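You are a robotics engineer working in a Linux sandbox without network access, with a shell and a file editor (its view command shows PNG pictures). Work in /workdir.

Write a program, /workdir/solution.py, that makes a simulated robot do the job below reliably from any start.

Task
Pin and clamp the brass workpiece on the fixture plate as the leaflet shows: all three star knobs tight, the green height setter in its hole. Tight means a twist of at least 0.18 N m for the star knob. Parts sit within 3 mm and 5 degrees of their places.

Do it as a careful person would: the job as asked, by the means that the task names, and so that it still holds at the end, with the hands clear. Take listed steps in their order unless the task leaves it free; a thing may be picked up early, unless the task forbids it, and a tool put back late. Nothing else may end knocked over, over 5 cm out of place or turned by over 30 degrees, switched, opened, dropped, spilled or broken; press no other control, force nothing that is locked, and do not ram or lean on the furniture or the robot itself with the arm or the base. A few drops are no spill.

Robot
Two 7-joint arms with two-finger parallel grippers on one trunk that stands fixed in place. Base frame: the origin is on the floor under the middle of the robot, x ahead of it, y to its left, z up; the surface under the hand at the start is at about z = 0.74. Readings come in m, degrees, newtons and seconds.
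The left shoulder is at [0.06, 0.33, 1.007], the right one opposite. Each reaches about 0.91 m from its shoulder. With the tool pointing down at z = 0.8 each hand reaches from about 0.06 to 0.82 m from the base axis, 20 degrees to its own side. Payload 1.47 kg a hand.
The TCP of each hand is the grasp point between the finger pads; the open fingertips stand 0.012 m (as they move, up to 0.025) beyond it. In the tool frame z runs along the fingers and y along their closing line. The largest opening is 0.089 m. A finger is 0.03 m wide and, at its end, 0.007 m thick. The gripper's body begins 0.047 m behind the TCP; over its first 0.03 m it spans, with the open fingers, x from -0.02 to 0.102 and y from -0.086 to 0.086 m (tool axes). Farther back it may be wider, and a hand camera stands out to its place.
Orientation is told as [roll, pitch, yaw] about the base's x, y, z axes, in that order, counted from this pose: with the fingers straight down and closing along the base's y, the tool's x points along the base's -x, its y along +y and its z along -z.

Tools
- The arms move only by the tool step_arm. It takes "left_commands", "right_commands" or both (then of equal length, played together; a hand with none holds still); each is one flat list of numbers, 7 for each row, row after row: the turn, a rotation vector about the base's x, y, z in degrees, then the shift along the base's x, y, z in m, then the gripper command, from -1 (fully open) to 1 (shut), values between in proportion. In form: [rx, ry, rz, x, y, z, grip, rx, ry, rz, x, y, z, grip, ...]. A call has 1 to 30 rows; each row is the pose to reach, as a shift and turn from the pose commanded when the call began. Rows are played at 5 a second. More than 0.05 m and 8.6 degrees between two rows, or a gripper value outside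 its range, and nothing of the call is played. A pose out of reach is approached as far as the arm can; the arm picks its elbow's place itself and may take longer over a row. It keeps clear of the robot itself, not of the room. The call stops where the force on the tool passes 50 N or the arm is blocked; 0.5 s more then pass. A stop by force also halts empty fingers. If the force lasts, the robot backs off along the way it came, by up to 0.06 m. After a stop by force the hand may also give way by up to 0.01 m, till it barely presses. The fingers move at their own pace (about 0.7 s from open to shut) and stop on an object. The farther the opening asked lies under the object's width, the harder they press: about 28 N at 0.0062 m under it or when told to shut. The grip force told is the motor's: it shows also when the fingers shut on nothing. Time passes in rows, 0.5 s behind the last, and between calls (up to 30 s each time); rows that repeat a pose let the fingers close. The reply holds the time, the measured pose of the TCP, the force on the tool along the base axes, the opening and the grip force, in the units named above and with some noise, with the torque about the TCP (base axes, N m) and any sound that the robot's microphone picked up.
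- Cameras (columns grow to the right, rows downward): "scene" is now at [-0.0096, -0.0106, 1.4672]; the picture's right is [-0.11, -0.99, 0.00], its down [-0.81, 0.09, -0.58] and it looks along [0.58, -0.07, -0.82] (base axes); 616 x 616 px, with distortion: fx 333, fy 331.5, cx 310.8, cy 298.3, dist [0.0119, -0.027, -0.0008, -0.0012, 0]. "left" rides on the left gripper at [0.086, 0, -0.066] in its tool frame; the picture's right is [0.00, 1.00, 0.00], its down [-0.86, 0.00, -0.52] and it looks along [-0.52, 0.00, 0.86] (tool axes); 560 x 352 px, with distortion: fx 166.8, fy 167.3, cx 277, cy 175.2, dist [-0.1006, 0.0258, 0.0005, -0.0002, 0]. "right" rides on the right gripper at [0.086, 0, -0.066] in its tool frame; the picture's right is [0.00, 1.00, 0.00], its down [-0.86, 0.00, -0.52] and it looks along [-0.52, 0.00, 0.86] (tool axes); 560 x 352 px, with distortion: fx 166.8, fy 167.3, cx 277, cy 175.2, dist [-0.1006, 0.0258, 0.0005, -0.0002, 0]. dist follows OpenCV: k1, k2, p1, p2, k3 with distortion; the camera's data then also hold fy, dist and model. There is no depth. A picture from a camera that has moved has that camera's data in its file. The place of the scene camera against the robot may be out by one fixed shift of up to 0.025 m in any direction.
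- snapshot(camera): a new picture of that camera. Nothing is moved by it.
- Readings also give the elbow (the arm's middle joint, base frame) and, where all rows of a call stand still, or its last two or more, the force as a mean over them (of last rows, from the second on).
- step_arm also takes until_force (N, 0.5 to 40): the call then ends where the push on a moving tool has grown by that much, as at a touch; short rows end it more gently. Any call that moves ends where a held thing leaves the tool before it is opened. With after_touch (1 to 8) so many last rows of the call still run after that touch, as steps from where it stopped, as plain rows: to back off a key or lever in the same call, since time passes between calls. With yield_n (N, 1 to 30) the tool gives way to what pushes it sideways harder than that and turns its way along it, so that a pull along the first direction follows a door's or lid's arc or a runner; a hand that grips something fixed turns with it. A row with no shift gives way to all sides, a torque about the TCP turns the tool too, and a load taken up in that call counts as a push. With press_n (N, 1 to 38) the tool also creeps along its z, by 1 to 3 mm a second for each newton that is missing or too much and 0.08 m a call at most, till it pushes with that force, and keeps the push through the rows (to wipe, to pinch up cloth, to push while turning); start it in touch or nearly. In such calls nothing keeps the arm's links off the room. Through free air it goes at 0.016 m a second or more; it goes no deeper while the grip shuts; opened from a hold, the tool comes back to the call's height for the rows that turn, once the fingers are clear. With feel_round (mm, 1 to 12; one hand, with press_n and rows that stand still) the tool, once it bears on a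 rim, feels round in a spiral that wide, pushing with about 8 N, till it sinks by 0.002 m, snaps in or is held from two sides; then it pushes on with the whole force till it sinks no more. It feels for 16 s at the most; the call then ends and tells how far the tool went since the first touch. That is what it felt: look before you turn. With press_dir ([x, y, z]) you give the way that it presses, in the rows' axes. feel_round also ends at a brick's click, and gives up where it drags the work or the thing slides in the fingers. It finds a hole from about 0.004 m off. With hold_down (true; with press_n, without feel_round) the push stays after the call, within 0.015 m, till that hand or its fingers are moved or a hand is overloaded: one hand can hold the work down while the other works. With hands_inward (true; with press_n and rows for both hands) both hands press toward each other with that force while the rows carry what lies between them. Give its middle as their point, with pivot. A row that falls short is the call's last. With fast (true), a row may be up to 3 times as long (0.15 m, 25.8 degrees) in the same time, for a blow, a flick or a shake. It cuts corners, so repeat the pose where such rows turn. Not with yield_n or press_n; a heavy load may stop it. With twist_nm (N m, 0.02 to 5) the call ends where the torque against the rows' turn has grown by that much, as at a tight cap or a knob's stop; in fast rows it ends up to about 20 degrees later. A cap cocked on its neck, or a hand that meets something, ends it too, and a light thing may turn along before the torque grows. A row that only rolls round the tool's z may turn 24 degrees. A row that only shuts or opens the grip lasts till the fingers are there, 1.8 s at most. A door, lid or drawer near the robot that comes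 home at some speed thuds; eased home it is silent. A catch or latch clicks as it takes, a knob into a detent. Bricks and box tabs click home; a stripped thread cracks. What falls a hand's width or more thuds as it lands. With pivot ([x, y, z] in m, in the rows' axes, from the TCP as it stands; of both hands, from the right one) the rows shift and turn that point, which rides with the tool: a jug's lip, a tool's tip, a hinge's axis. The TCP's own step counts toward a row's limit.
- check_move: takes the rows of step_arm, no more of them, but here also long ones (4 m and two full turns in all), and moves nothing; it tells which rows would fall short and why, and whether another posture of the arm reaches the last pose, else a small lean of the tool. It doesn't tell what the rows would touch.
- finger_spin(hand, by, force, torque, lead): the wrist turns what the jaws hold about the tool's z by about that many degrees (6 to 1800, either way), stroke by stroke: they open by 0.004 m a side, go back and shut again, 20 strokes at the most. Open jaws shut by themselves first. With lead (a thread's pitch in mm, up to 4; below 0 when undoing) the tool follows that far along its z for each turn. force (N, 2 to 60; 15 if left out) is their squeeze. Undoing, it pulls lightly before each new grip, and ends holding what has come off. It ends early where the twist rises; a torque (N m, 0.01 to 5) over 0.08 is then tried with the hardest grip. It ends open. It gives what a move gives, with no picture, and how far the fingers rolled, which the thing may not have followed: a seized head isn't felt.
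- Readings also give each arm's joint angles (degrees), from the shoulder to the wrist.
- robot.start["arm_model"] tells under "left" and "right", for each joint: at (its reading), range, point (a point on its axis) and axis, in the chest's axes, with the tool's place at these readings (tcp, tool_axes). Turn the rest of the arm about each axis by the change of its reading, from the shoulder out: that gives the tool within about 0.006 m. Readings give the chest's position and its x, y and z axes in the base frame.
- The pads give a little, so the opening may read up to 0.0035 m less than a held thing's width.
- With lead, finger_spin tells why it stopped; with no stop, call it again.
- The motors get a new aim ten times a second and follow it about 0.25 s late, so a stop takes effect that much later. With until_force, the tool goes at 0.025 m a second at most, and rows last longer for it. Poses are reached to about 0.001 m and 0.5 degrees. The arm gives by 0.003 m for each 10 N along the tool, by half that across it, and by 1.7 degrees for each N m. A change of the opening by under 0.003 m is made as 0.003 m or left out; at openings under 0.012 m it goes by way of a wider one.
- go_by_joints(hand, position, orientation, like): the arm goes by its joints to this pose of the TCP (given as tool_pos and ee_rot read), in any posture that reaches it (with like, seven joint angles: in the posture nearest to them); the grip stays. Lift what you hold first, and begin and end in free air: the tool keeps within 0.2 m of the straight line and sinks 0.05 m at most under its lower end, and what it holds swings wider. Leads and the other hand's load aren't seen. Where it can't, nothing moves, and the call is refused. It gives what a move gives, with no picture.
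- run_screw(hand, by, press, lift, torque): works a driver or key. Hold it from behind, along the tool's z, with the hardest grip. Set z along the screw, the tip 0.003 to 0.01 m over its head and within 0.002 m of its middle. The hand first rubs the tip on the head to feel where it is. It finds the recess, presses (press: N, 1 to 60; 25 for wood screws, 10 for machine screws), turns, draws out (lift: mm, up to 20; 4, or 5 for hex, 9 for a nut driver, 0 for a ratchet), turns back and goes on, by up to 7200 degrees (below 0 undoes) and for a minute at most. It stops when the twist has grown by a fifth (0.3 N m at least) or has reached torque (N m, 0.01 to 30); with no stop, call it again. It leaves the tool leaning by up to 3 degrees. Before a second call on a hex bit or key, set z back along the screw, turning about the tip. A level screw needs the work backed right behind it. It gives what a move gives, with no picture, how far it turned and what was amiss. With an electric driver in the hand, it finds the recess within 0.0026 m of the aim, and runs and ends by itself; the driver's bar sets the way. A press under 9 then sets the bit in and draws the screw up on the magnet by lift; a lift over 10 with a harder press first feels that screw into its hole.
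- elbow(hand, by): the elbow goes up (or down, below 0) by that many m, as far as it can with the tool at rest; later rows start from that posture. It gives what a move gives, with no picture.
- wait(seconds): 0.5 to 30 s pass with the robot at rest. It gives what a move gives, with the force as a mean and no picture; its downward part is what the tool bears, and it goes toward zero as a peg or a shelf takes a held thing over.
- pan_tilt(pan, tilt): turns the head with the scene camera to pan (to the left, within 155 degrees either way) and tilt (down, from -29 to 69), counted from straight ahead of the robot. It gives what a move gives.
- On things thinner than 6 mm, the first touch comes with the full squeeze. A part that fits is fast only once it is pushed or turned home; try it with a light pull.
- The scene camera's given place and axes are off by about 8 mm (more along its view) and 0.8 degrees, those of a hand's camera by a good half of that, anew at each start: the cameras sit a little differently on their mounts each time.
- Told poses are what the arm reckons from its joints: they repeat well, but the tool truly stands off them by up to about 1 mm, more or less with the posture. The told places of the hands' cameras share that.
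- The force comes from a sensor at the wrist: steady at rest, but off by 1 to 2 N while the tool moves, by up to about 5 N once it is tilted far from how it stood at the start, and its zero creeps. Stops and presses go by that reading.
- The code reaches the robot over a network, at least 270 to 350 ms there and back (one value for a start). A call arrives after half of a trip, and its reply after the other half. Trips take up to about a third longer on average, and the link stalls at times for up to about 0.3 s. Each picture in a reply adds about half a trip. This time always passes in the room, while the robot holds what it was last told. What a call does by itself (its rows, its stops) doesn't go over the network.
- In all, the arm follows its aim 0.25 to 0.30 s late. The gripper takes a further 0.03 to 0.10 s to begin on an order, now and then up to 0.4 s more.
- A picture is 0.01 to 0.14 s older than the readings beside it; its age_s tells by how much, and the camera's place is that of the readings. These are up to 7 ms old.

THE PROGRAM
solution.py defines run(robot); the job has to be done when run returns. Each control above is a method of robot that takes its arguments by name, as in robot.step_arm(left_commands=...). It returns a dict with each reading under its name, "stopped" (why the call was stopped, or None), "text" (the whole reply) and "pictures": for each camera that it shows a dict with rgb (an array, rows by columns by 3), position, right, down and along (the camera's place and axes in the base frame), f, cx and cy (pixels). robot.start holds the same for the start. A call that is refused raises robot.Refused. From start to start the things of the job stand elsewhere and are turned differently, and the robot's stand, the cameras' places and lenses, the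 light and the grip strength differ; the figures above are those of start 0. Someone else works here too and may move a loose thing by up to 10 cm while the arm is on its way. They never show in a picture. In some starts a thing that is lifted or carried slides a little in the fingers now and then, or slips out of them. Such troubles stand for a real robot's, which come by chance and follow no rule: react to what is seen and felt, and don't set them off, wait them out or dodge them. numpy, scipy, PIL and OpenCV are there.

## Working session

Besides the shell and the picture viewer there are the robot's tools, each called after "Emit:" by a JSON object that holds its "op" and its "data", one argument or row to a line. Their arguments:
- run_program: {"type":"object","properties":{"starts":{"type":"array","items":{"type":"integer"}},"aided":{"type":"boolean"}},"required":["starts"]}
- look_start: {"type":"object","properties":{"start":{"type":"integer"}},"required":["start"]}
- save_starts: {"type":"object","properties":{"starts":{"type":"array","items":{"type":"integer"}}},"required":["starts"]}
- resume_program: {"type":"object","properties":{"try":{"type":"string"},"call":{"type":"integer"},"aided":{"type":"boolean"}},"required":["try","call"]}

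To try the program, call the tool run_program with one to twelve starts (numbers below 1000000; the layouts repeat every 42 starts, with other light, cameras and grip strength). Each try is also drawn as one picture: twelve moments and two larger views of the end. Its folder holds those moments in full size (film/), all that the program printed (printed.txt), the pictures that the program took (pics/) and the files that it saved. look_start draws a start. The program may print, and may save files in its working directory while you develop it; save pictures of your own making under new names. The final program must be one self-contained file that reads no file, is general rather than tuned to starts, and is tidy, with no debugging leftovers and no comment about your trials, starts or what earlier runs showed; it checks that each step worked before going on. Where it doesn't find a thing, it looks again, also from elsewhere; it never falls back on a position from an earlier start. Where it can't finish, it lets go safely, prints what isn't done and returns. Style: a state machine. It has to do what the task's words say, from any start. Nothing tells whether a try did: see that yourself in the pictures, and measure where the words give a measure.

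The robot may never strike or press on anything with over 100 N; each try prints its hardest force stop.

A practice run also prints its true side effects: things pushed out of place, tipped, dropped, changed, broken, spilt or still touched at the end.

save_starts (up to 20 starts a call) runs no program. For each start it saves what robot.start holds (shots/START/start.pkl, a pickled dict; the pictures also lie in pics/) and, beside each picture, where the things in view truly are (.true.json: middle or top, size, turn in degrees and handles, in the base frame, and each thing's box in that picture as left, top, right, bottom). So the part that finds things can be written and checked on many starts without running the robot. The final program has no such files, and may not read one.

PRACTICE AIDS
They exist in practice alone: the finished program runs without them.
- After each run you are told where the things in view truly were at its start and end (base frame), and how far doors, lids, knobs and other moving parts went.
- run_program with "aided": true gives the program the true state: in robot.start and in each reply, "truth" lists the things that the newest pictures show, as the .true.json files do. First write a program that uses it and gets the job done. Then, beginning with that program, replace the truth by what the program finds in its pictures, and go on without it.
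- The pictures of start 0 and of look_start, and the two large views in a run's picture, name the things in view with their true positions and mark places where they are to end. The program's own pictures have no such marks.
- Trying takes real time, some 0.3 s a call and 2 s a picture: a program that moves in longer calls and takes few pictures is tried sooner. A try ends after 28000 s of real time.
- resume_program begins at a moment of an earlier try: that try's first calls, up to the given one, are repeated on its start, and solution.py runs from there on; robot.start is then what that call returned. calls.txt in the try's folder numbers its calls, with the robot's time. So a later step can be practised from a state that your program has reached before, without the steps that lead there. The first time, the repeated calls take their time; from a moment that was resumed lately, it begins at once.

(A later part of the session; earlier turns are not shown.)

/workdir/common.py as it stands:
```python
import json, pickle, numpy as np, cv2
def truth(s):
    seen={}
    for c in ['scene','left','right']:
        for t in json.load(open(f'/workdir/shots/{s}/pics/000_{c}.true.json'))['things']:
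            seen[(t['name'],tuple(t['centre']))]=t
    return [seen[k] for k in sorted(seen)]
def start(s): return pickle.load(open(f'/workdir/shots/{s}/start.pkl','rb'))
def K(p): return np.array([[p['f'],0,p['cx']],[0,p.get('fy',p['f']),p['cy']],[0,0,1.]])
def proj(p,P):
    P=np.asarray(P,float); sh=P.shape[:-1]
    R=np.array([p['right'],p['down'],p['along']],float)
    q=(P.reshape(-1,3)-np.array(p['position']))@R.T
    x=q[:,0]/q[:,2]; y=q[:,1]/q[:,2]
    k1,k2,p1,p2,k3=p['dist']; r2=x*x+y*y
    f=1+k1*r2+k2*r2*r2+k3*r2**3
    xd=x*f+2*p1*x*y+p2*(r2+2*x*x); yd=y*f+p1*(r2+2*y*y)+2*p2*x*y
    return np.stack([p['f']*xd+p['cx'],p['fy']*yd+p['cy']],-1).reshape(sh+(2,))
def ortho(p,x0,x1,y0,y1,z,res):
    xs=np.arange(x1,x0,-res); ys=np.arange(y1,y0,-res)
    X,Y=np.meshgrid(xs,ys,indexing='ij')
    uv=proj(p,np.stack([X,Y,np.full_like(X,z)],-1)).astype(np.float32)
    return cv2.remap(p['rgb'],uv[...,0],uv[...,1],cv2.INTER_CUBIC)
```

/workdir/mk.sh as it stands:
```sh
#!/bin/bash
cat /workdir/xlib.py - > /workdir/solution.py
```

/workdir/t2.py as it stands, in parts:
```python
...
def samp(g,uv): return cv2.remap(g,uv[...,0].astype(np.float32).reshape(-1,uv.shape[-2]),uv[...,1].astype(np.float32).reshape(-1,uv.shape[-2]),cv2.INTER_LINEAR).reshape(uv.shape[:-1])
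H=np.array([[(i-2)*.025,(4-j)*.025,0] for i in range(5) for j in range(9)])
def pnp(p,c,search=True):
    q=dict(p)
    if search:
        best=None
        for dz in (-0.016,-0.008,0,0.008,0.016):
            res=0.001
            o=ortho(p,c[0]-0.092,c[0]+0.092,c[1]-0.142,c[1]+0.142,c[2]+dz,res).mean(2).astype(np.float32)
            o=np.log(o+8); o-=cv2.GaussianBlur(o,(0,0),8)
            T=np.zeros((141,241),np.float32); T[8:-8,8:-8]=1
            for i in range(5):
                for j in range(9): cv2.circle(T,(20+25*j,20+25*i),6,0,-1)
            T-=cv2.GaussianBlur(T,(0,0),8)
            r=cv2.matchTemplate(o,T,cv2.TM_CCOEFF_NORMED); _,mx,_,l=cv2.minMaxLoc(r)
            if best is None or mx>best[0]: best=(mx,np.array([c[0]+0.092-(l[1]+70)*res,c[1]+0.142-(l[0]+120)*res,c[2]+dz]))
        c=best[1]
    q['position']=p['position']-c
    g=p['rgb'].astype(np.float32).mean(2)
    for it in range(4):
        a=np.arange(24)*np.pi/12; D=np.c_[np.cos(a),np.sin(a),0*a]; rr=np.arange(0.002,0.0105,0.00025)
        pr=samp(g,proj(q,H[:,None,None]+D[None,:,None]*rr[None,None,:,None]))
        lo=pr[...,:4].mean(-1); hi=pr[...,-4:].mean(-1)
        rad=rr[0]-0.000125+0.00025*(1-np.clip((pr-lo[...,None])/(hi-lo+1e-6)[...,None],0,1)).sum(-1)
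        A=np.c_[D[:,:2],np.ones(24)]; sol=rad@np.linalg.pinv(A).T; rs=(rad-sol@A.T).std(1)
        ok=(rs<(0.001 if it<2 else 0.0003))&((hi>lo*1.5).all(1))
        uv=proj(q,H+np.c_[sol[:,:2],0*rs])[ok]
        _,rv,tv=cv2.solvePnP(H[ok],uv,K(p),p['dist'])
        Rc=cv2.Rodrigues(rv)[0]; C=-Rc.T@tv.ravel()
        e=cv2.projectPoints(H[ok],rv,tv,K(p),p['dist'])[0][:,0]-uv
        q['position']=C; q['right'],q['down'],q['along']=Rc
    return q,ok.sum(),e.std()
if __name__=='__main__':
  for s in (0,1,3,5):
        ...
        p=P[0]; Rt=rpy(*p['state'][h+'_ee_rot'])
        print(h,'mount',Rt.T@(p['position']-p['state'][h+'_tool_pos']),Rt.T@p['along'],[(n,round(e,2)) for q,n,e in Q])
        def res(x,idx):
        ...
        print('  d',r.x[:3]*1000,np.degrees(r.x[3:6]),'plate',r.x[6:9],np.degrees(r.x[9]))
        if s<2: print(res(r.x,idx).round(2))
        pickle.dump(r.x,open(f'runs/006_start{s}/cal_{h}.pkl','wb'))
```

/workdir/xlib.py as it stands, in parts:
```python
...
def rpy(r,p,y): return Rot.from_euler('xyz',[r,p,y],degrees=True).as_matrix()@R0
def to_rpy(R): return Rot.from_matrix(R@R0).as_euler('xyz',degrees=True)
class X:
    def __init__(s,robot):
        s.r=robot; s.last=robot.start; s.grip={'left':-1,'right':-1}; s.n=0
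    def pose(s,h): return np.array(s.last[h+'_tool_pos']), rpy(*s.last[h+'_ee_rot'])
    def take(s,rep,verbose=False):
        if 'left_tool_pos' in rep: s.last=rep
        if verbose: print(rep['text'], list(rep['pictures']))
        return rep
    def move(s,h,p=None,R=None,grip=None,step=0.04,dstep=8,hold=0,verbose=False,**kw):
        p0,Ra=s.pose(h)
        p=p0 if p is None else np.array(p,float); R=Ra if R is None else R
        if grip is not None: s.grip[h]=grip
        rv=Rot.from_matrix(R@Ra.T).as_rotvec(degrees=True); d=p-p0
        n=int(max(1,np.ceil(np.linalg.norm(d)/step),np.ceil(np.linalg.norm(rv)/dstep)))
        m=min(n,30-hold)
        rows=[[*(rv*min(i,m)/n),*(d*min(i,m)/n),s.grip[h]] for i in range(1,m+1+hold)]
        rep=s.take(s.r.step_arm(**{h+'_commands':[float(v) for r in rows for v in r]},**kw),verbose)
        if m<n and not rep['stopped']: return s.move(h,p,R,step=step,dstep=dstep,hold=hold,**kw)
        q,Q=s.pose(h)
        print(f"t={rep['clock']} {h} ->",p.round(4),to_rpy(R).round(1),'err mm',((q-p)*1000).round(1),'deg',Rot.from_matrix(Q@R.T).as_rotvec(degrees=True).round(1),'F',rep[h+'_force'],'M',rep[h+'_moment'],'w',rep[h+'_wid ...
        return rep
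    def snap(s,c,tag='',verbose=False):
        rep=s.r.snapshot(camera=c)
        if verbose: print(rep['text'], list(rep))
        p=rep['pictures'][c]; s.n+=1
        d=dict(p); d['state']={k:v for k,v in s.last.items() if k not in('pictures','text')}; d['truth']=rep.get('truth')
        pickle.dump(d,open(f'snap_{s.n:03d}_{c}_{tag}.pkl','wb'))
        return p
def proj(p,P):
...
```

View /workdir/v/a.png

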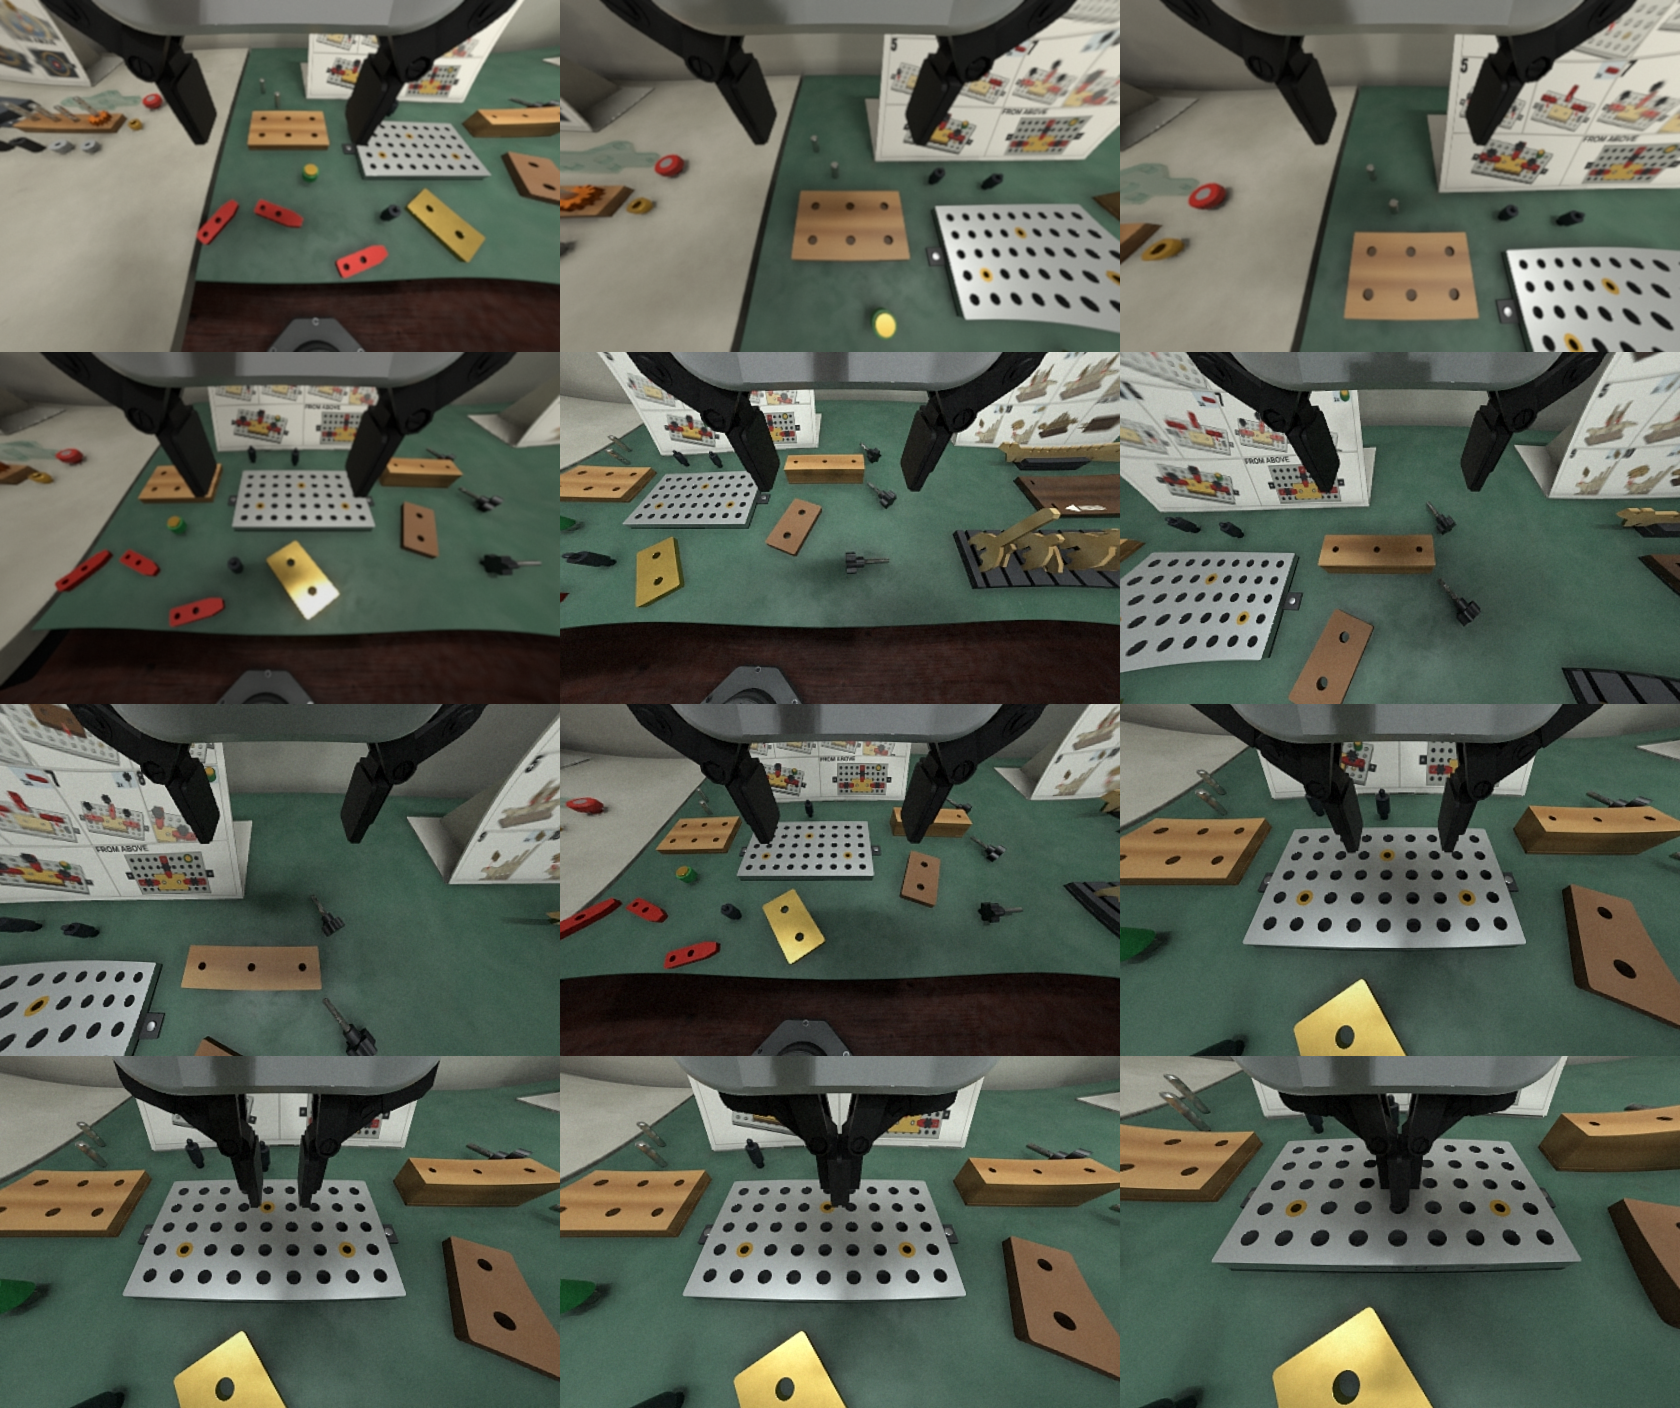

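```bash
cd /workdir
python3 - <<'E'
import re
s=open('t2.py').read()
s=s.replace("    return q,ok.sum(),e.std()\n","""    a=np.arange(12)*np.pi/6; ring=np.c_[np.cos(a),np.sin(a),0*a]*0.0062
    y=p['rgb'].astype(np.float32); y=(y[...,0]-y[...,2])/(y.sum(2)+30)
    sc={(i,j):samp(y,proj(q,(H[[10,16,31]]+[i*.025,j*.025,0])[:,None]+ring)).mean() for i in(-1,0,1) for j in (-1,0,1)}
    b=max(sc,key=sc.get)
    if b!=(0,0): return pnp(p,p['position']-q['position']+[b[0]*.025,b[1]*.025,0],False)
    return q,int(ok.sum()),float(e.std())
""").replace("if s<2: print","if s<0: print").replace(",[(n,round(e,2)) for q,n,e in Q])",",[n for q,n,e in Q])")
open('t2.py','w').write(s)
E
python3 t2.py | grep -v mount
python3 - <<'E'
s=open('/workdir/xlib.py').read()
s=s.replace("class X:","LOG=[]\ndef print(*a):\n    open('log.txt','a').write(' '.join(str(v) for v in a)+'\\n')\nclass X:")
s=s.replace("'stop',rep['stopped'])","'stop',(rep['stopped'] or '')[:90], [l for l in rep['text'].split('\\n') if not l.startswith(('clock','left','right','chest','head','stopped'))] or '')")
s+='''
def tip(w): return 0.0591+np.sqrt(.055**2-(w/2-.009)**2)+.061-.150
def gr(w): return float(np.clip(1-2*w/0.0889,-1,1))
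def exact(x,h,p,R=None,**kw):
    x.move(h,p,R,hold=1,**kw); x.move(h,p,R,hold=1)
def show(x,c,names):
    rep=x.r.snapshot(camera=c)
    for t in rep['truth']:
        if any(n in t['name'] for n in names): print('   ',{k:v for k,v in t.items() if k not in('size','box')})
    p=rep['pictures'][c]; x.n+=1
    d=dict(p); d['state']={k:v for k,v in x.last.items() if k not in('pictures','text')}; d['truth']=rep.get('truth')
    pickle.dump(d,open(f'snap_{x.n:03d}_{c}.pkl','wb'))
'''
open('/workdir/xlib.py','w').write(s)
E
./mk.sh <<'E'
def run(robot):
    x=X(robot); C=np.array([0.5675,-0.010,0.756])
    hole=lambda i,j:C+[(i-2)*.025,(4-j)*.025,0]
    Z=np.array([0,0,1.])
    def pick(h,p,zt,w,yaw,wopen):
        R=rpy(0,0,yaw); p=np.array([p[0],p[1],zt+tip(w)])
        x.move(h,[p[0],p[1],0.86],R,grip=gr(wopen)); exact(x,h,p+0.045*Z,R); exact(x,h,p,R,step=0.015); x.move(h,grip=1); x.move(h,[p[0],p[1],0.86],R,step=0.02)
    x.move('right',C+[0,-0.16,0.13],rpy(0,0,-30)); x.move('right',C+[-0.025,-0.13,0.105],Rot.from_rotvec([35,0,0],degrees=True).as_matrix()@rpy(0,0,90-360*0)) if False else None
    x.move('right',[0.40,-0.35,0.95],rpy(0,0,0))
    R=rpy(0,0,0)
    for k,(p,j) in enumerate((([0.533,0.169],3),([0.493,0.157],5))):
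        pick('left',p,0.760,0.012,0,0.035)
        t=hole(1,j)+Z*(0.020+tip(0.012))
        x.move('left',t+0.05*Z,R)
        for off in ([[0.003,0,0],[0.002,0,0],[0.001,0,0],[0,0,0]] if k==0 else [[0,0.002,0],[0,-0.001,0],[-0.0025,0,0]]):
            print('OFF',off)
            exact(x,'left',t+off+0.004*Z,R)
            if off[0]==0.003: show(x,'left',['pin'])
            x.move('left',t+off-0.016*Z,R,step=0.002,until_force=8)
        if k==1:
            x.move('left',hold=2,press_n=10,feel_round=4,verbose=True)
        x.move('left',grip=gr(0.03)); x.move('left',t+0.06*Z,R); show(x,'left',['pin'])
    x.move('left',[0.40,0.35,0.95],R)
    for p,yaw,th,base in (([0.536,-0.365],63-180,0.012,0),([0.416,-0.261],-9,0.010,0.012)):
        pick('right',p,0.7415,0.056,yaw,0.075)
        R2=rpy(0,0,-90); t=hole(1,4)+Z*(0.0015+tip(0.056))
        x.move('right',t+0.06*Z,R2); exact(x,'right',t+0.03*Z,R2); show(x,'right',['board','brass'])
        x.move('right',t+(base-0.004)*Z,R2,step=0.002,until_force=8)
        x.move('right',hold=2,press_n=10,feel_round=4,verbose=True)
        x.move('right',grip=gr(0.07)); x.move('right',t+0.08*Z,R2); show(x,'right',['board','brass','pin'])
    x.move('right',[0.40,-0.35,0.95],rpy(0,0,0))
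    pick('left',[0.452,0.319],0.756,0.018,0,0.04)
    t=hole(1,0)+Z*(0.016+tip(0.018))
    x.move('left',t+0.05*Z,R); exact(x,'left',t+0.004*Z,R); show(x,'left',['post'])
    x.move('left',t-0.015*Z,R,step=0.002,until_force=8)
    x.move('left',hold=2,press_n=10,feel_round=4,verbose=True)
    x.move('left',grip=gr(0.035)); x.move('left',t+0.06*Z,R); show(x,'left',['post'])
    x.move('left',[0.407,0.199,0.80],rpy(0,0,-22),grip=-1); show(x,'left',['clamp'])
    x.move('left',[0.407,0.199,0.90],rpy(0,0,0))
E
```

```text
start 0 [0.513 0.008 0.755]
  d [-0.8811 -1.4851 -3.0718] [ 0.2609 -0.1054 -0.1626] plate [ 0.5182 -0.0104  0.7559] -0.12487344735165891
  d [  0.3073   4.8652 -10.1369] [ 0.2595 -0.1301  0.3094] plate [ 0.5188 -0.0112  0.7566] -0.11914659811426227
start 1 [ 0.547 -0.004  0.755]
  d [-0.6053 -0.5022 -9.1557] [ 0.2719  0.3287 -0.0696] plate [ 0.5687 -0.0115  0.7565] -0.3652626716892764
  d [-1.5001 -0.2131  1.0721] [-0.2109 -0.1129 -0.2556] plate [ 0.5681 -0.0113  0.7558] -0.2065320729894372
start 3 [ 0.619 -0.124  0.755]
  d [-0.9964  2.2088  3.8567] [0.4408 0.0436 0.1318] plate [ 0.6166 -0.1095  0.7559] -0.02718511681244763
  d [-1.2572 -2.7899 -3.585 ] [ 0.3796  0.1514 -0.169 ] plate [ 0.6172 -0.109   0.7562] 0.01987387417308523
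start 5 [0.489 0.046 0.755]
  d [ 1.3536 -3.9395  4.5161] [-0.0821  0.4755 -0.3307] plate [0.5177 0.0393 0.7551] -0.031671796965732975
  d [3.3783 0.664  3.2113] [ 0.3178 -0.3895 -0.5662] plate [0.5192 0.0401 0.7564] -0.06694085766360895
```

Emit:
{"op": "run_program", "data": {
  "starts": [1],
  "aided": true
}}

```text
start 1: the program ran to its end; ended at 227 s after 100 calls; force stops 0; side effects: none; picture: runs/007_start1/film.png
truly, at the start (base frame, m): dowel pin middle [0.533, 0.169, 0.758], turned -73.0 degrees; dowel pin middle [0.493, 0.157, 0.758], turned 85.0 degrees; brown spoil board middle [0.536, -0.365, 0.746], turned 63.0 degrees; brass workpiece middle [0.416, -0.261, 0.745], turned -9.0 degrees; black heel post middle [0.719, 0.306, 0.761], turned -106.0 degrees; red strap clamp middle [0.407, 0.199, 0.745], turned 158.0 degrees; black heel post middle [0.674, -0.051, 0.761], turned 123.0 degrees; red strap clamp middle [0.389, 0.123, 0.745], turned 157.0 degrees; black heel post middle [0.452, 0.319, 0.761], turned 20.0 degrees; red strap clamp middle [0.414, 0.035, 0.745], turned -130.0 degrees; green height setter middle [0.684, 0.056, 0.755], turned 42.0 degrees; star knob middle [0.456, -0.173, 0.754], turned 121.0 degrees; star knob middle [0.558, -0.214, 0.754], turned 140.0 degrees; star knob middle [0.437, -0.349, 0.754], turned -63.0 degrees; knob holder middle [0.633, -0.26, 0.759], turned -90.0 degrees; tallest rib middle [0.44, -0.506, 0.807], turned -90.0 degrees
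truly, at the end (base frame, m): dowel pin middle [0.419, -0.039, 0.746], turned -178.0 degrees; brown spoil board middle [0.544, -0.01, 0.772], turned 88.0 degrees; brass workpiece middle [0.6, -0.019, 0.769], turned -106.0 degrees; black heel post middle [0.719, 0.306, 0.761], turned -106.0 degrees; red strap clamp middle [0.407, 0.199, 0.745], turned 158.0 degrees; black heel post middle [0.674, -0.051, 0.761], turned 123.0 degrees; red strap clamp middle [0.389, 0.123, 0.745], turned 157.0 degrees; black heel post middle [0.543, 0.09, 0.766], turned 21.0 degrees; red strap clamp middle [0.414, 0.035, 0.745], turned -130.0 degrees; green height setter middle [0.684, 0.056, 0.755], turned 42.0 degrees; star knob middle [0.456, -0.173, 0.754], turned 121.0 degrees; star knob middle [0.558, -0.214, 0.754], turned 140.0 degrees; star knob middle [0.437, -0.349, 0.754], turned -63.0 degrees; tallest rib middle [0.44, -0.506, 0.807], turned -90.0 degrees; pin holder middle [0.613, 0.235, 0.748], turned -90.0 degrees; tail bone middle [0.44, -0.542, 0.765], turned -90.0 degrees
```

```bash
cd /workdir; d=$(ls -d runs/*_start1 | tail -1); echo $d; grep -v -E "^(clock|left|right|chest|head)" $d/log.txt | grep -v "stop  $" | sed 's/stopped in row//; s/the force on the tool changed by as much as was asked.*/FORCE/' | cut -c1-330
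```

```text
runs/007_start1
OFF [0.003, 0, 0]
    {'name': 'dowel pin', 'centre': [0.545, 0.016, 0.778], 'yaw': -73.0, 'tilt': 0, 'foot_top_z': [0.76, 0.796]}
    {'name': 'dowel pin', 'centre': [0.493, 0.157, 0.758], 'yaw': 85.0, 'tilt': 0, 'foot_top_z': [0.74, 0.776]}
    {'name': 'pin holder', 'centre': [0.613, 0.235, 0.748], 'yaw': -90.0, 'tilt': 0, 'foot_top_z': [0.74, 0.756]}
t=23.2 left -> [0.5455 0.015  0.785 ] [0. 0. 0.] err mm [ 0.8 -1.2 16. ] deg [ 0.   0.  -0.2] F [0.2, 0.0, 0.4] M [-0.01, 0.01, 0.01] w 0.012 21.5 stop  7 (left hand): FORCE
OFF [0.002, 0, 0]
t=29.5 left -> [0.5445 0.015  0.785 ] [0. 0. 0.] err mm [-1.5 -0.5  4. ] deg [-0.3 -0.1  0.2] F [-2.3, -1.3, 0.9] M [-0.02, 0.08, 0.0] w 0.012 22.3 stop  10 (left hand): FORCE
OFF [0.001, 0, 0]
t=35.3 left -> [0.5435 0.015  0.785 ] [0. 0. 0.] err mm [-0.5 -0.6  3.8] deg [-0.4 -0.   0.2] F [-0.8, -0.7, 0.3] M [0.01, 0.03, 0.0] w 0.012 21.5 stop  10 (left hand): FORCE
OFF [0, 0, 0]
    {'name': 'dowel pin', 'centre': [0.543, 0.015, 0.762], 'yaw': -74.0, 'tilt': 0, 'foot_top_z': [0.744, 0.78]}
    {'name': 'dowel pin', 'centre': [0.493, 0.157, 0.758], 'yaw': 85.0, 'tilt': 0, 'foot_top_z': [0.74, 0.776]}
    {'name': 'pin holder', 'centre': [0.613, 0.235, 0.748], 'yaw': -90.0, 'tilt': 0, 'foot_top_z': [0.74, 0.756]}
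OFF [0, 0.002, 0]
t=62.7 left -> [ 0.5425 -0.033   0.785 ] [0. 0. 0.] err mm [ 0.9 -0.9 15.5] deg [ 0.2 -0.1  0.2] F [-0.1, 0.1, 0.8] M [0.03, 0.02, 0.0] w 0.012 21.3 stop  7 (left hand): FORCE
OFF [0, -0.001, 0]
t=68.7 left -> [ 0.5425 -0.036   0.785 ] [0. 0. 0.] err mm [0.9 0.  3.6] deg [-0.3 -0.1 -0.3] F [0.0, -0.3, 0.6] M [0.06, 0.0, -0.01] w 0.012 22.0 stop  11 (left hand): FORCE
OFF [-0.0025, 0, 0]
t=73.7 left -> [ 0.54  -0.035  0.785] [0. 0. 0.] err mm [ 0.4 -0.9 15.5] deg [0.1 0.2 0.2] F [0.3, -0.4, 0.5] M [0.04, 0.03, 0.0] w 0.012 21.9 stop  7 (left hand): FORCE
the left tool went since the first touch: [-0.0075, -0.0037, -0.0001]
t=84.4 left -> [ 0.5404 -0.0359  0.8005] [0.1 0.2 0.2] err mm [-7.1 -3.   0. ] deg [-0.7 -0.6 -0.5] F [1.1, -2.6, 6.7] M [-0.03, 0.03, 0.0] w 0.012 22.3 stop  ['the left tool went since the first touch: [-0.0075, -0.0037, -0.0001]']
    {'name': 'dowel pin', 'centre': [0.543, 0.015, 0.762], 'yaw': -74.0, 'tilt': 0, 'foot_top_z': [0.744, 0.78]}
    {'name': 'dowel pin', 'centre': [0.53, -0.038, 0.774], 'yaw': 82.0, 'tilt': 0, 'foot_top_z': [0.756, 0.792]}
    {'name': 'brown spoil board', 'centre': [0.543, -0.009, 0.795], 'yaw': 90.0, 'tilt': 7, 'foot_top_z': [0.782, 0.807]}
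    {'name': 'brass workpiece', 'centre': [0.416, -0.261, 0.745], 'yaw': -9.0, 'tilt': 0, 'foot_top_z': [0.74, 0.75]}
t=113.7 right -> [ 0.5425 -0.01    0.7752] [  0.   0. -90.] err mm [ 2.   2.2 27.5] deg [ 0.3 -0.4  0.2] F [-0.6, 0.3, 1.0] M [0.02, -0.01, 0.02] w 0.0559 21.7 stop  9 (right hand): FORCE
the right tool went since the first touch: [-0.0039, 0.0014, -0.0013]
t=131.3 right -> [ 0.5445 -0.0078  0.8027] [  0.4   0.3 -89.8] err mm [-3.6  2.3 -1.9] deg [ 0.2 -0.3  1.5] F [2.2, -1.9, 7.0] M [-0.1, -0.07, -0.05] w 0.0559 21.7 stop  ['the right tool went since the first touch: [-0.0039, 0.0014, -0.0013]']
    {'name': 'dowel pin', 'centre': [0.542, 0.016, 0.762], 'yaw': -77.0, 'tilt': 5, 'foot_top_z': [0.744, 0.781]}
    {'name': 'dowel pin', 'centre': [0.53, -0.04, 0.774], 'yaw': 82.0, 'tilt': 3, 'foot_top_z': [0.756, 0.793]}
    {'name': 'brown spoil board', 'centre': [0.543, -0.006, 0.787], 'yaw': 92.0, 'tilt': 19, 'foot_top_z': [0.764, 0.811]}
    {'name': 'brass workpiece', 'centre': [0.416, -0.261, 0.745], 'yaw': -9.0, 'tilt': 0, 'foot_top_z': [0.74, 0.75]}
    {'name': 'pin holder', 'centre': [0.613, 0.235, 0.748], 'yaw': -90.0, 'tilt': 0, 'foot_top_z': [0.74, 0.756]}
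    {'name': 'brown spoil board', 'centre': [0.544, -0.003, 0.79], 'yaw': 90.0, 'tilt': 14, 'foot_top_z': [0.771, 0.808]}
    {'name': 'brass workpiece', 'centre': [0.544, -0.008, 0.802], 'yaw': -90.0, 'tilt': 14, 'foot_top_z': [0.785, 0.82]}
t=157.6 right -> [ 0.5425 -0.01    0.7872] [  0.   0. -90.] err mm [ 1.2  1.3 17.6] deg [ 0.3 -0.1  0.3] F [-0.2, 0.3, -4.7] M [-0.06, -0.02, 0.0] w 0.0559 21.5 stop  6 (right hand): FORCE
the right tool went since the first touch: [0.0001, -0.0105, 0.0015]
t=171.7 right -> [ 0.5437 -0.0087  0.8048] [  0.1   0.3 -89.7] err mm [ 2.1 -9.5  1.2] deg [ 0.7 -0.4  0.4] F [1.2, 4.0, 2.3] M [0.14, -0.08, -0.05] w 0.0559 21.2 stop  ['the right tool went since the first touch: [0.0001, -0.0105, 0.0015]']
    {'name': 'dowel pin', 'centre': [0.544, 0.015, 0.762], 'yaw': -80.0, 'tilt': 5, 'foot_top_z': [0.744, 0.781]}
    {'name': 'dowel pin', 'centre': [0.419, -0.039, 0.746], 'yaw': -178.0, 'tilt': 90, 'foot_top_z': [0.738, 0.754]}
    {'name': 'brown spoil board', 'centre': [0.544, -0.01, 0.772], 'yaw': 88.0, 'tilt': 14, 'foot_top_z': [0.755, 0.788]}
    {'name': 'brass workpiece', 'centre': [0.6, -0.019, 0.769], 'yaw': -106.0, 'tilt': 16, 'foot_top_z': [0.756, 0.781]}
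    {'name': 'pin holder', 'centre': [0.613, 0.235, 0.748], 'yaw': -90.0, 'tilt': 0, 'foot_top_z': [0.74, 0.756]}
    {'name': 'black heel post', 'centre': [0.719, 0.306, 0.761], 'yaw': -106.0, 'tilt': 0, 'foot_top_z': [0.74, 0.782]}
    {'name': 'black heel post', 'centre': [0.674, -0.051, 0.761], 'yaw': 123.0, 'tilt': 0, 'foot_top_z': [0.74, 0.782]}
    {'name': 'black heel post', 'centre': [0.543, 0.091, 0.78], 'yaw': 20.0, 'tilt': 1, 'foot_top_z': [0.759, 0.801]}
t=200.9 left -> [0.5425 0.09   0.7821] [0. 0. 0.] err mm [ 0.7 -0.4  4.6] deg [-0.2 -0.2  0.3] F [0.1, -1.6, 0.5] M [0.02, -0.02, -0.01] w 0.0179 22.0 stop  10 (left hand): FORCE
the left tool went since the first touch: [-0.0007, -0.0004, -0.0004]
t=218.5 left -> [0.5432 0.0896 0.7867] [-0.2 -0.2  0.3] err mm [-0.9 -0.3 -0.6] deg [ 0.2 -0.4  0.4] F [3.8, 2.8, 6.6] M [0.13, -0.14, -0.02] w 0.0179 21.4 stop  ['the left tool went since the first touch: [-0.0007, -0.0004, -0.0004]']
    {'name': 'black heel post', 'centre': [0.719, 0.306, 0.761], 'yaw': -106.0, 'tilt': 0, 'foot_top_z': [0.74, 0.782]}
    {'name': 'black heel post', 'centre': [0.674, -0.051, 0.761], 'yaw': 123.0, 'tilt': 0, 'foot_top_z': [0.74, 0.782]}
    {'name': 'black heel post', 'centre': [0.543, 0.09, 0.766], 'yaw': 21.0, 'tilt': 0, 'foot_top_z': [0.745, 0.787]}
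    {'name': 'red strap clamp', 'centre': [0.407, 0.199, 0.745], 'yaw': 158.0, 'tilt': 0, 'foot_top_z': [0.74, 0.75]}
    {'name': 'red strap clamp', 'centre': [0.389, 0.123, 0.745], 'yaw': 157.0, 'tilt': 0, 'foot_top_z': [0.74, 0.75]}
    {'name': 'red strap clamp', 'centre': [0.414, 0.035, 0.745], 'yaw': -130.0, 'tilt': 0, 'foot_top_z': [0.74, 0.75]}
```

```bash
cd /workdir; python3 - <<'E'
from common import *
import glob
fs=sorted(glob.glob('runs/007_start1/snap_*.pkl'))
ims=[cv2.resize(pickle.load(open(fs[i],'rb'))['rgb'][::-1,::-1][60:260,140:420],None,fx=2,fy=2,interpolation=cv2.INTER_CUBIC) for i in (0,1,3,5,7,9)]
cv2.imwrite('v/a.png',np.vstack([np.hstack(ims[i*3:i*3+3]) for i in range(2)])[...,::-1])
E
grep -A12 "^t=8[6-9]\|^t=9" runs/007_start1/log.txt | grep "^t=" | cut -c1-200 | head -14
```

```text
t=9.4 left -> [0.533 0.169 0.83 ] [0. 0. 0.] err mm [0.2 0.1 0.6] deg [ 0.2  0.2 -0.2] F [0.0, -0.2, 0.0] M [0.03, -0.01, 0.0] w 0.0348 0.1 stop  
t=11.4 left -> [0.533 0.169 0.785] [0. 0. 0.] err mm [-0.1  0.4  0.1] deg [ 0.2 -0.2 -0.1] F [0.2, 0.0, 0.4] M [0.01, 0.02, 0.0] w 0.0348 0.1 stop  
t=12.7 left -> [0.533 0.169 0.785] [0. 0. 0.] err mm [-0.6 -0.6 -0. ] deg [-0.3 -0.1 -0.1] F [0.0, -0.1, 0.2] M [0.02, -0.01, 0.0] w 0.0348 0.1 stop  
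t=14.2 left -> [0.5324 0.1684 0.785 ] [-0.3 -0.1 -0.1] err mm [0.1 0.  0. ] deg [ 0.  -0.1  0.5] F [0.2, -0.1, 0.3] M [0.03, 0.02, 0.0] w 0.012 22.0 stop  
t=15.9 left -> [0.533 0.169 0.86 ] [0. 0. 0.] err mm [-0.3  0.5 -0.2] deg [ 0.2  0.2 -0.1] F [0.1, 0.0, -0.3] M [0.01, 0.02, 0.0] w 0.012 21.8 stop  
t=17.6 left -> [0.5425 0.015  0.851 ] [0. 0. 0.] err mm [ 1.2 -0.2  0.6] deg [-0.3 -0.2 -0. ] F [0.3, 0.0, 0.3] M [0.02, 0.04, 0.01] w 0.012 22.0 stop  
t=19.2 left -> [0.5455 0.015  0.805 ] [0. 0. 0.] err mm [-0.3  0.2 -0.9] deg [ 0.1  0.2 -0.1] F [0.0, 0.0, 0.0] M [0.0, -0.01, -0.01] w 0.012 22.0 stop  
t=20.5 left -> [0.5455 0.015  0.805 ] [0. 0. 0.] err mm [-0.2 -0.2  0.4] deg [ 0.1  0.2 -0.1] F [0.0, -0.1, 0.1] M [0.01, 0.0, -0.01] w 0.012 21.6 stop  
t=23.2 left -> [0.5455 0.015  0.785 ] [0. 0. 0.] err mm [ 0.8 -1.2 16. ] deg [ 0.   0.  -0.2] F [0.2, 0.0, 0.4] M [-0.01, 0.01, 0.01] w 0.012 21.5 stop stopped in row 7 (left hand): the force on the t
t=86.1 left -> [ 0.5333 -0.0389  0.8005] [-0.6 -0.4 -0.3] err mm [-0.2  0.5  0. ] deg [ 0.1 -0.   0.1] F [0.2, -0.3, 0.3] M [0.06, 0.02, 0.0] w 0.0299 0.0 stop  
t=87.6 left -> [ 0.5425 -0.035   0.861 ] [0. 0. 0.] err mm [-1.4  2.7 -6.7] deg [0.3 0.3 0.2] F [0.3, -0.2, 0.3] M [0.04, 0.05, -0.01] w 0.0299 0.2 stop  
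t=91.3 left -> [0.4  0.35 0.95] [0. 0. 0.] err mm [-0.5 -0.3  0.3] deg [0.  0.  0.1] F [0.5, -0.5, 0.3] M [0.07, 0.03, 0.01] w 0.0299 0.0 stop  
t=95.2 right -> [ 0.536 -0.365  0.86 ] [   0.    0. -117.] err mm [-0.5  0.3 -0.5] deg [ 0.   0.2 -0.1] F [-0.3, -0.2, -0.1] M [0.02, -0.04, 0.0] w 0.0749 0.1 stop  
t=96.7 right -> [ 0.536  -0.365   0.8082] [   0.    0. -117.] err mm [ 0.4 -0.4  0.7] deg [-0.1 -0.   0.1] F [-0.1, 0.2, 0.0] M [-0.02, -0.02, -0.01] w 0.0749 0.0 stop  
```

View /workdir/v/a.png

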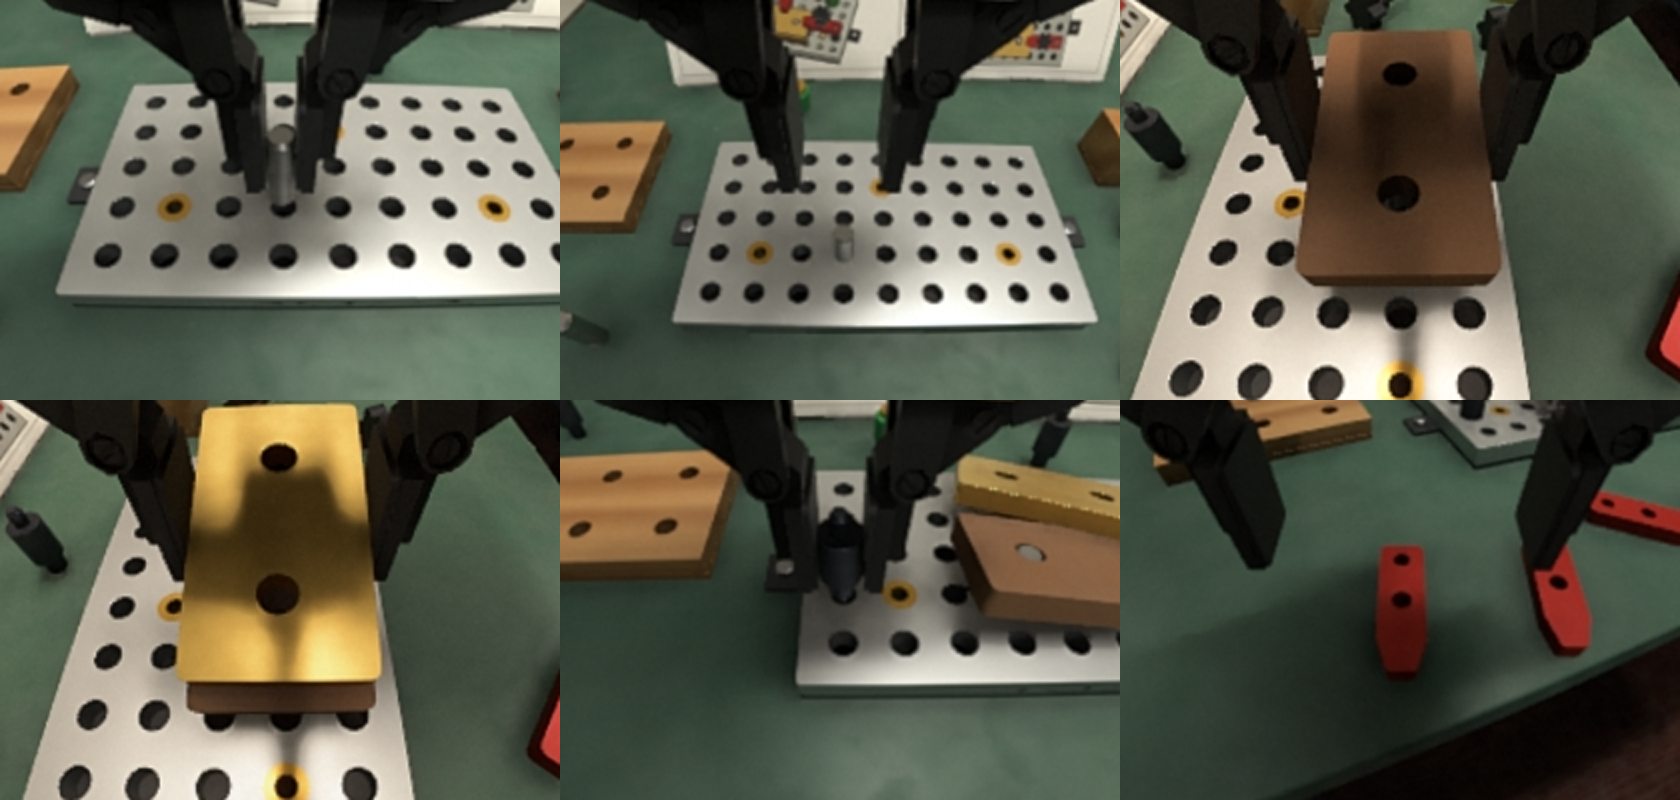

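```bash
cd /workdir; ./mk.sh <<'E'
def run(robot):
    x=X(robot); C=np.array([0.5675,-0.010,0.756]); Z=np.array([0,0,1.])
    x.move('right',[0.40,-0.35,0.95],rpy(0,0,0))
    x.move('left',C+[0,0.05,0.12],rpy(0,0,0),hold=2)
    cmd,_=x.pose('left'); cmd=cmd.copy()
    def rel(d,n=1,hold=0,**kw):
        nonlocal cmd
        d=np.array(d,float)/1000
        rows=[[0,0,0,*(d*min(i,n)/n),-1] for i in range(1,n+hold+1)]
        x.take(robot.step_arm(left_commands=[float(v) for r in rows for v in r],**kw)); cmd=cmd+d
        print('N',x.last['clock'],d*1000,n,hold,kw,((x.pose('left')[0]-cmd)*1000).round(1),x.last['left_ee_rot'])
    for i in range(3): rel([0,0,0])
    for i in range(3): rel([0.3,0,0])
    for i in range(3): rel([0,-1,0])
    for i in range(3): rel([0,0,-5])
    x.take(robot.wait(seconds=1)); print('N wait',((x.pose('left')[0]-cmd)*1000).round(1))
    for i in range(3): rel([0,0,-10],5,until_force=8)
    for i in range(3): rel([0,0,15],1,2)
    for i in range(4): rel([50*(-1)**i,50,0],3,2)
    x.move('left',[0.42,0.25,0.98],rpy(0,0,0))
    # knob at (0.456,-0.173) yaw 121: axis tip->head
    for a in (121,):
        show(x,'right',['knob'])
    kc=np.array([0.456,-0.173,0.754]); ang=np.radians(121-90); ax=np.array([np.cos(ang),np.sin(ang),0])
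    x.move('right',kc+[0,0,0.10],rpy(0,0,0)); x.move('right',kc+[0,0,0.05],rpy(0,0,0)); show(x,'right',['knob'])
    x.move('right',kc+[0,0,0.05],rpy(0,0,-60));show(x,'right',[])
    x.move('right',kc+[0,0,0.05],rpy(0,0,-120));show(x,'right',[])
    x.move('right',kc+[0,0,0.05],rpy(0,0,-180));show(x,'right',[])
    x.move('right',kc+[0,0,0.15],rpy(0,0,-90))
    # gripper seen from the other hand
    lean=lambda v,yaw:Rot.from_rotvec(v,degrees=True).as_matrix()@rpy(0,0,yaw)
    H=np.array([0.47,-0.01,0.92])
    x.move('right',H+[0,-0.04,0],lean([45,0,0],-90)); print(x.last['right_joint angles'],x.last['right_elbow'])
    x.move('right',H+[0,-0.04,0],lean([45,0,0],-180),dstep=20); print(x.last['right_joint angles'],x.last['right_elbow'])
    x.move('right',H+[0,-0.04,0],lean([45,0,0],-270),dstep=20); print(x.last['right_joint angles'],x.last['right_elbow'])
    x.move('right',grip=gr(0.012))
    x.move('left',H+[0,0.08,0.03],lean([-45,0,0],0)); print(x.last['left_joint angles'],x.last['left_elbow']); show(x,'left',[]); show(x,'right',[]); show(x,'scene',[])
    x.move('left',H+[0,0.08,0.03],lean([-45,0,0],90),dstep=20); print(x.last['left_joint angles'],x.last['left_elbow']); show(x,'left',[])
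    x.move('left',H+[0,0.08,0.03],lean([-45,0,0],180),dstep=20); print(x.last['left_joint angles'],x.last['left_elbow']); show(x,'left',[])
    x.move('left',H+[0,0.08,0.03],lean([-45,0,0],270),dstep=20); print(x.last['left_joint angles'],x.last['left_elbow']); show(x,'left',[]); show(x,'scene',[])
E
```

```text
(no output)
```

Emit:
{"op": "run_program", "data": {
  "starts": [1],
  "aided": true
}}

```text
start 1: the program ran to its end; ended at 77 s after 52 calls; force stops 0; side effects: none; picture: runs/008_start1/film.png
truly, at the start (base frame, m): dowel pin middle [0.533, 0.169, 0.758], turned -73.0 degrees; dowel pin middle [0.493, 0.157, 0.758], turned 85.0 degrees; brown spoil board middle [0.536, -0.365, 0.746], turned 63.0 degrees; brass workpiece middle [0.416, -0.261, 0.745], turned -9.0 degrees; black heel post middle [0.719, 0.306, 0.761], turned -106.0 degrees; red strap clamp middle [0.407, 0.199, 0.745], turned 158.0 degrees; black heel post middle [0.674, -0.051, 0.761], turned 123.0 degrees; red strap clamp middle [0.389, 0.123, 0.745], turned 157.0 degrees; black heel post middle [0.452, 0.319, 0.761], turned 20.0 degrees; red strap clamp middle [0.414, 0.035, 0.745], turned -130.0 degrees; green height setter middle [0.684, 0.056, 0.755], turned 42.0 degrees; star knob middle [0.456, -0.173, 0.754], turned 121.0 degrees; star knob middle [0.558, -0.214, 0.754], turned 140.0 degrees; star knob middle [0.437, -0.349, 0.754], turned -63.0 degrees; knob holder middle [0.633, -0.26, 0.759], turned -90.0 degrees; tallest rib middle [0.44, -0.506, 0.807], turned -90.0 degrees
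truly, at the end (base frame, m): dowel pin middle [0.533, 0.169, 0.758], turned -73.0 degrees; dowel pin middle [0.493, 0.157, 0.758], turned 85.0 degrees; brown spoil board middle [0.536, -0.365, 0.746], turned 63.0 degrees; brass workpiece middle [0.416, -0.261, 0.745], turned -9.0 degrees; black heel post middle [0.719, 0.306, 0.761], turned -106.0 degrees; red strap clamp middle [0.407, 0.199, 0.745], turned 158.0 degrees; black heel post middle [0.674, -0.051, 0.761], turned 123.0 degrees; red strap clamp middle [0.389, 0.123, 0.745], turned 157.0 degrees; black heel post middle [0.452, 0.319, 0.761], turned 20.0 degrees; red strap clamp middle [0.414, 0.035, 0.745], turned -130.0 degrees; green height setter middle [0.684, 0.056, 0.755], turned 42.0 degrees; star knob middle [0.456, -0.173, 0.754], turned 121.0 degrees; star knob middle [0.558, -0.214, 0.754], turned 140.0 degrees; star knob middle [0.437, -0.349, 0.754], turned -63.0 degrees; pin holder middle [0.613, 0.235, 0.748], turned -90.0 degrees; knob holder middle [0.633, -0.26, 0.759], turned -90.0 degrees
```

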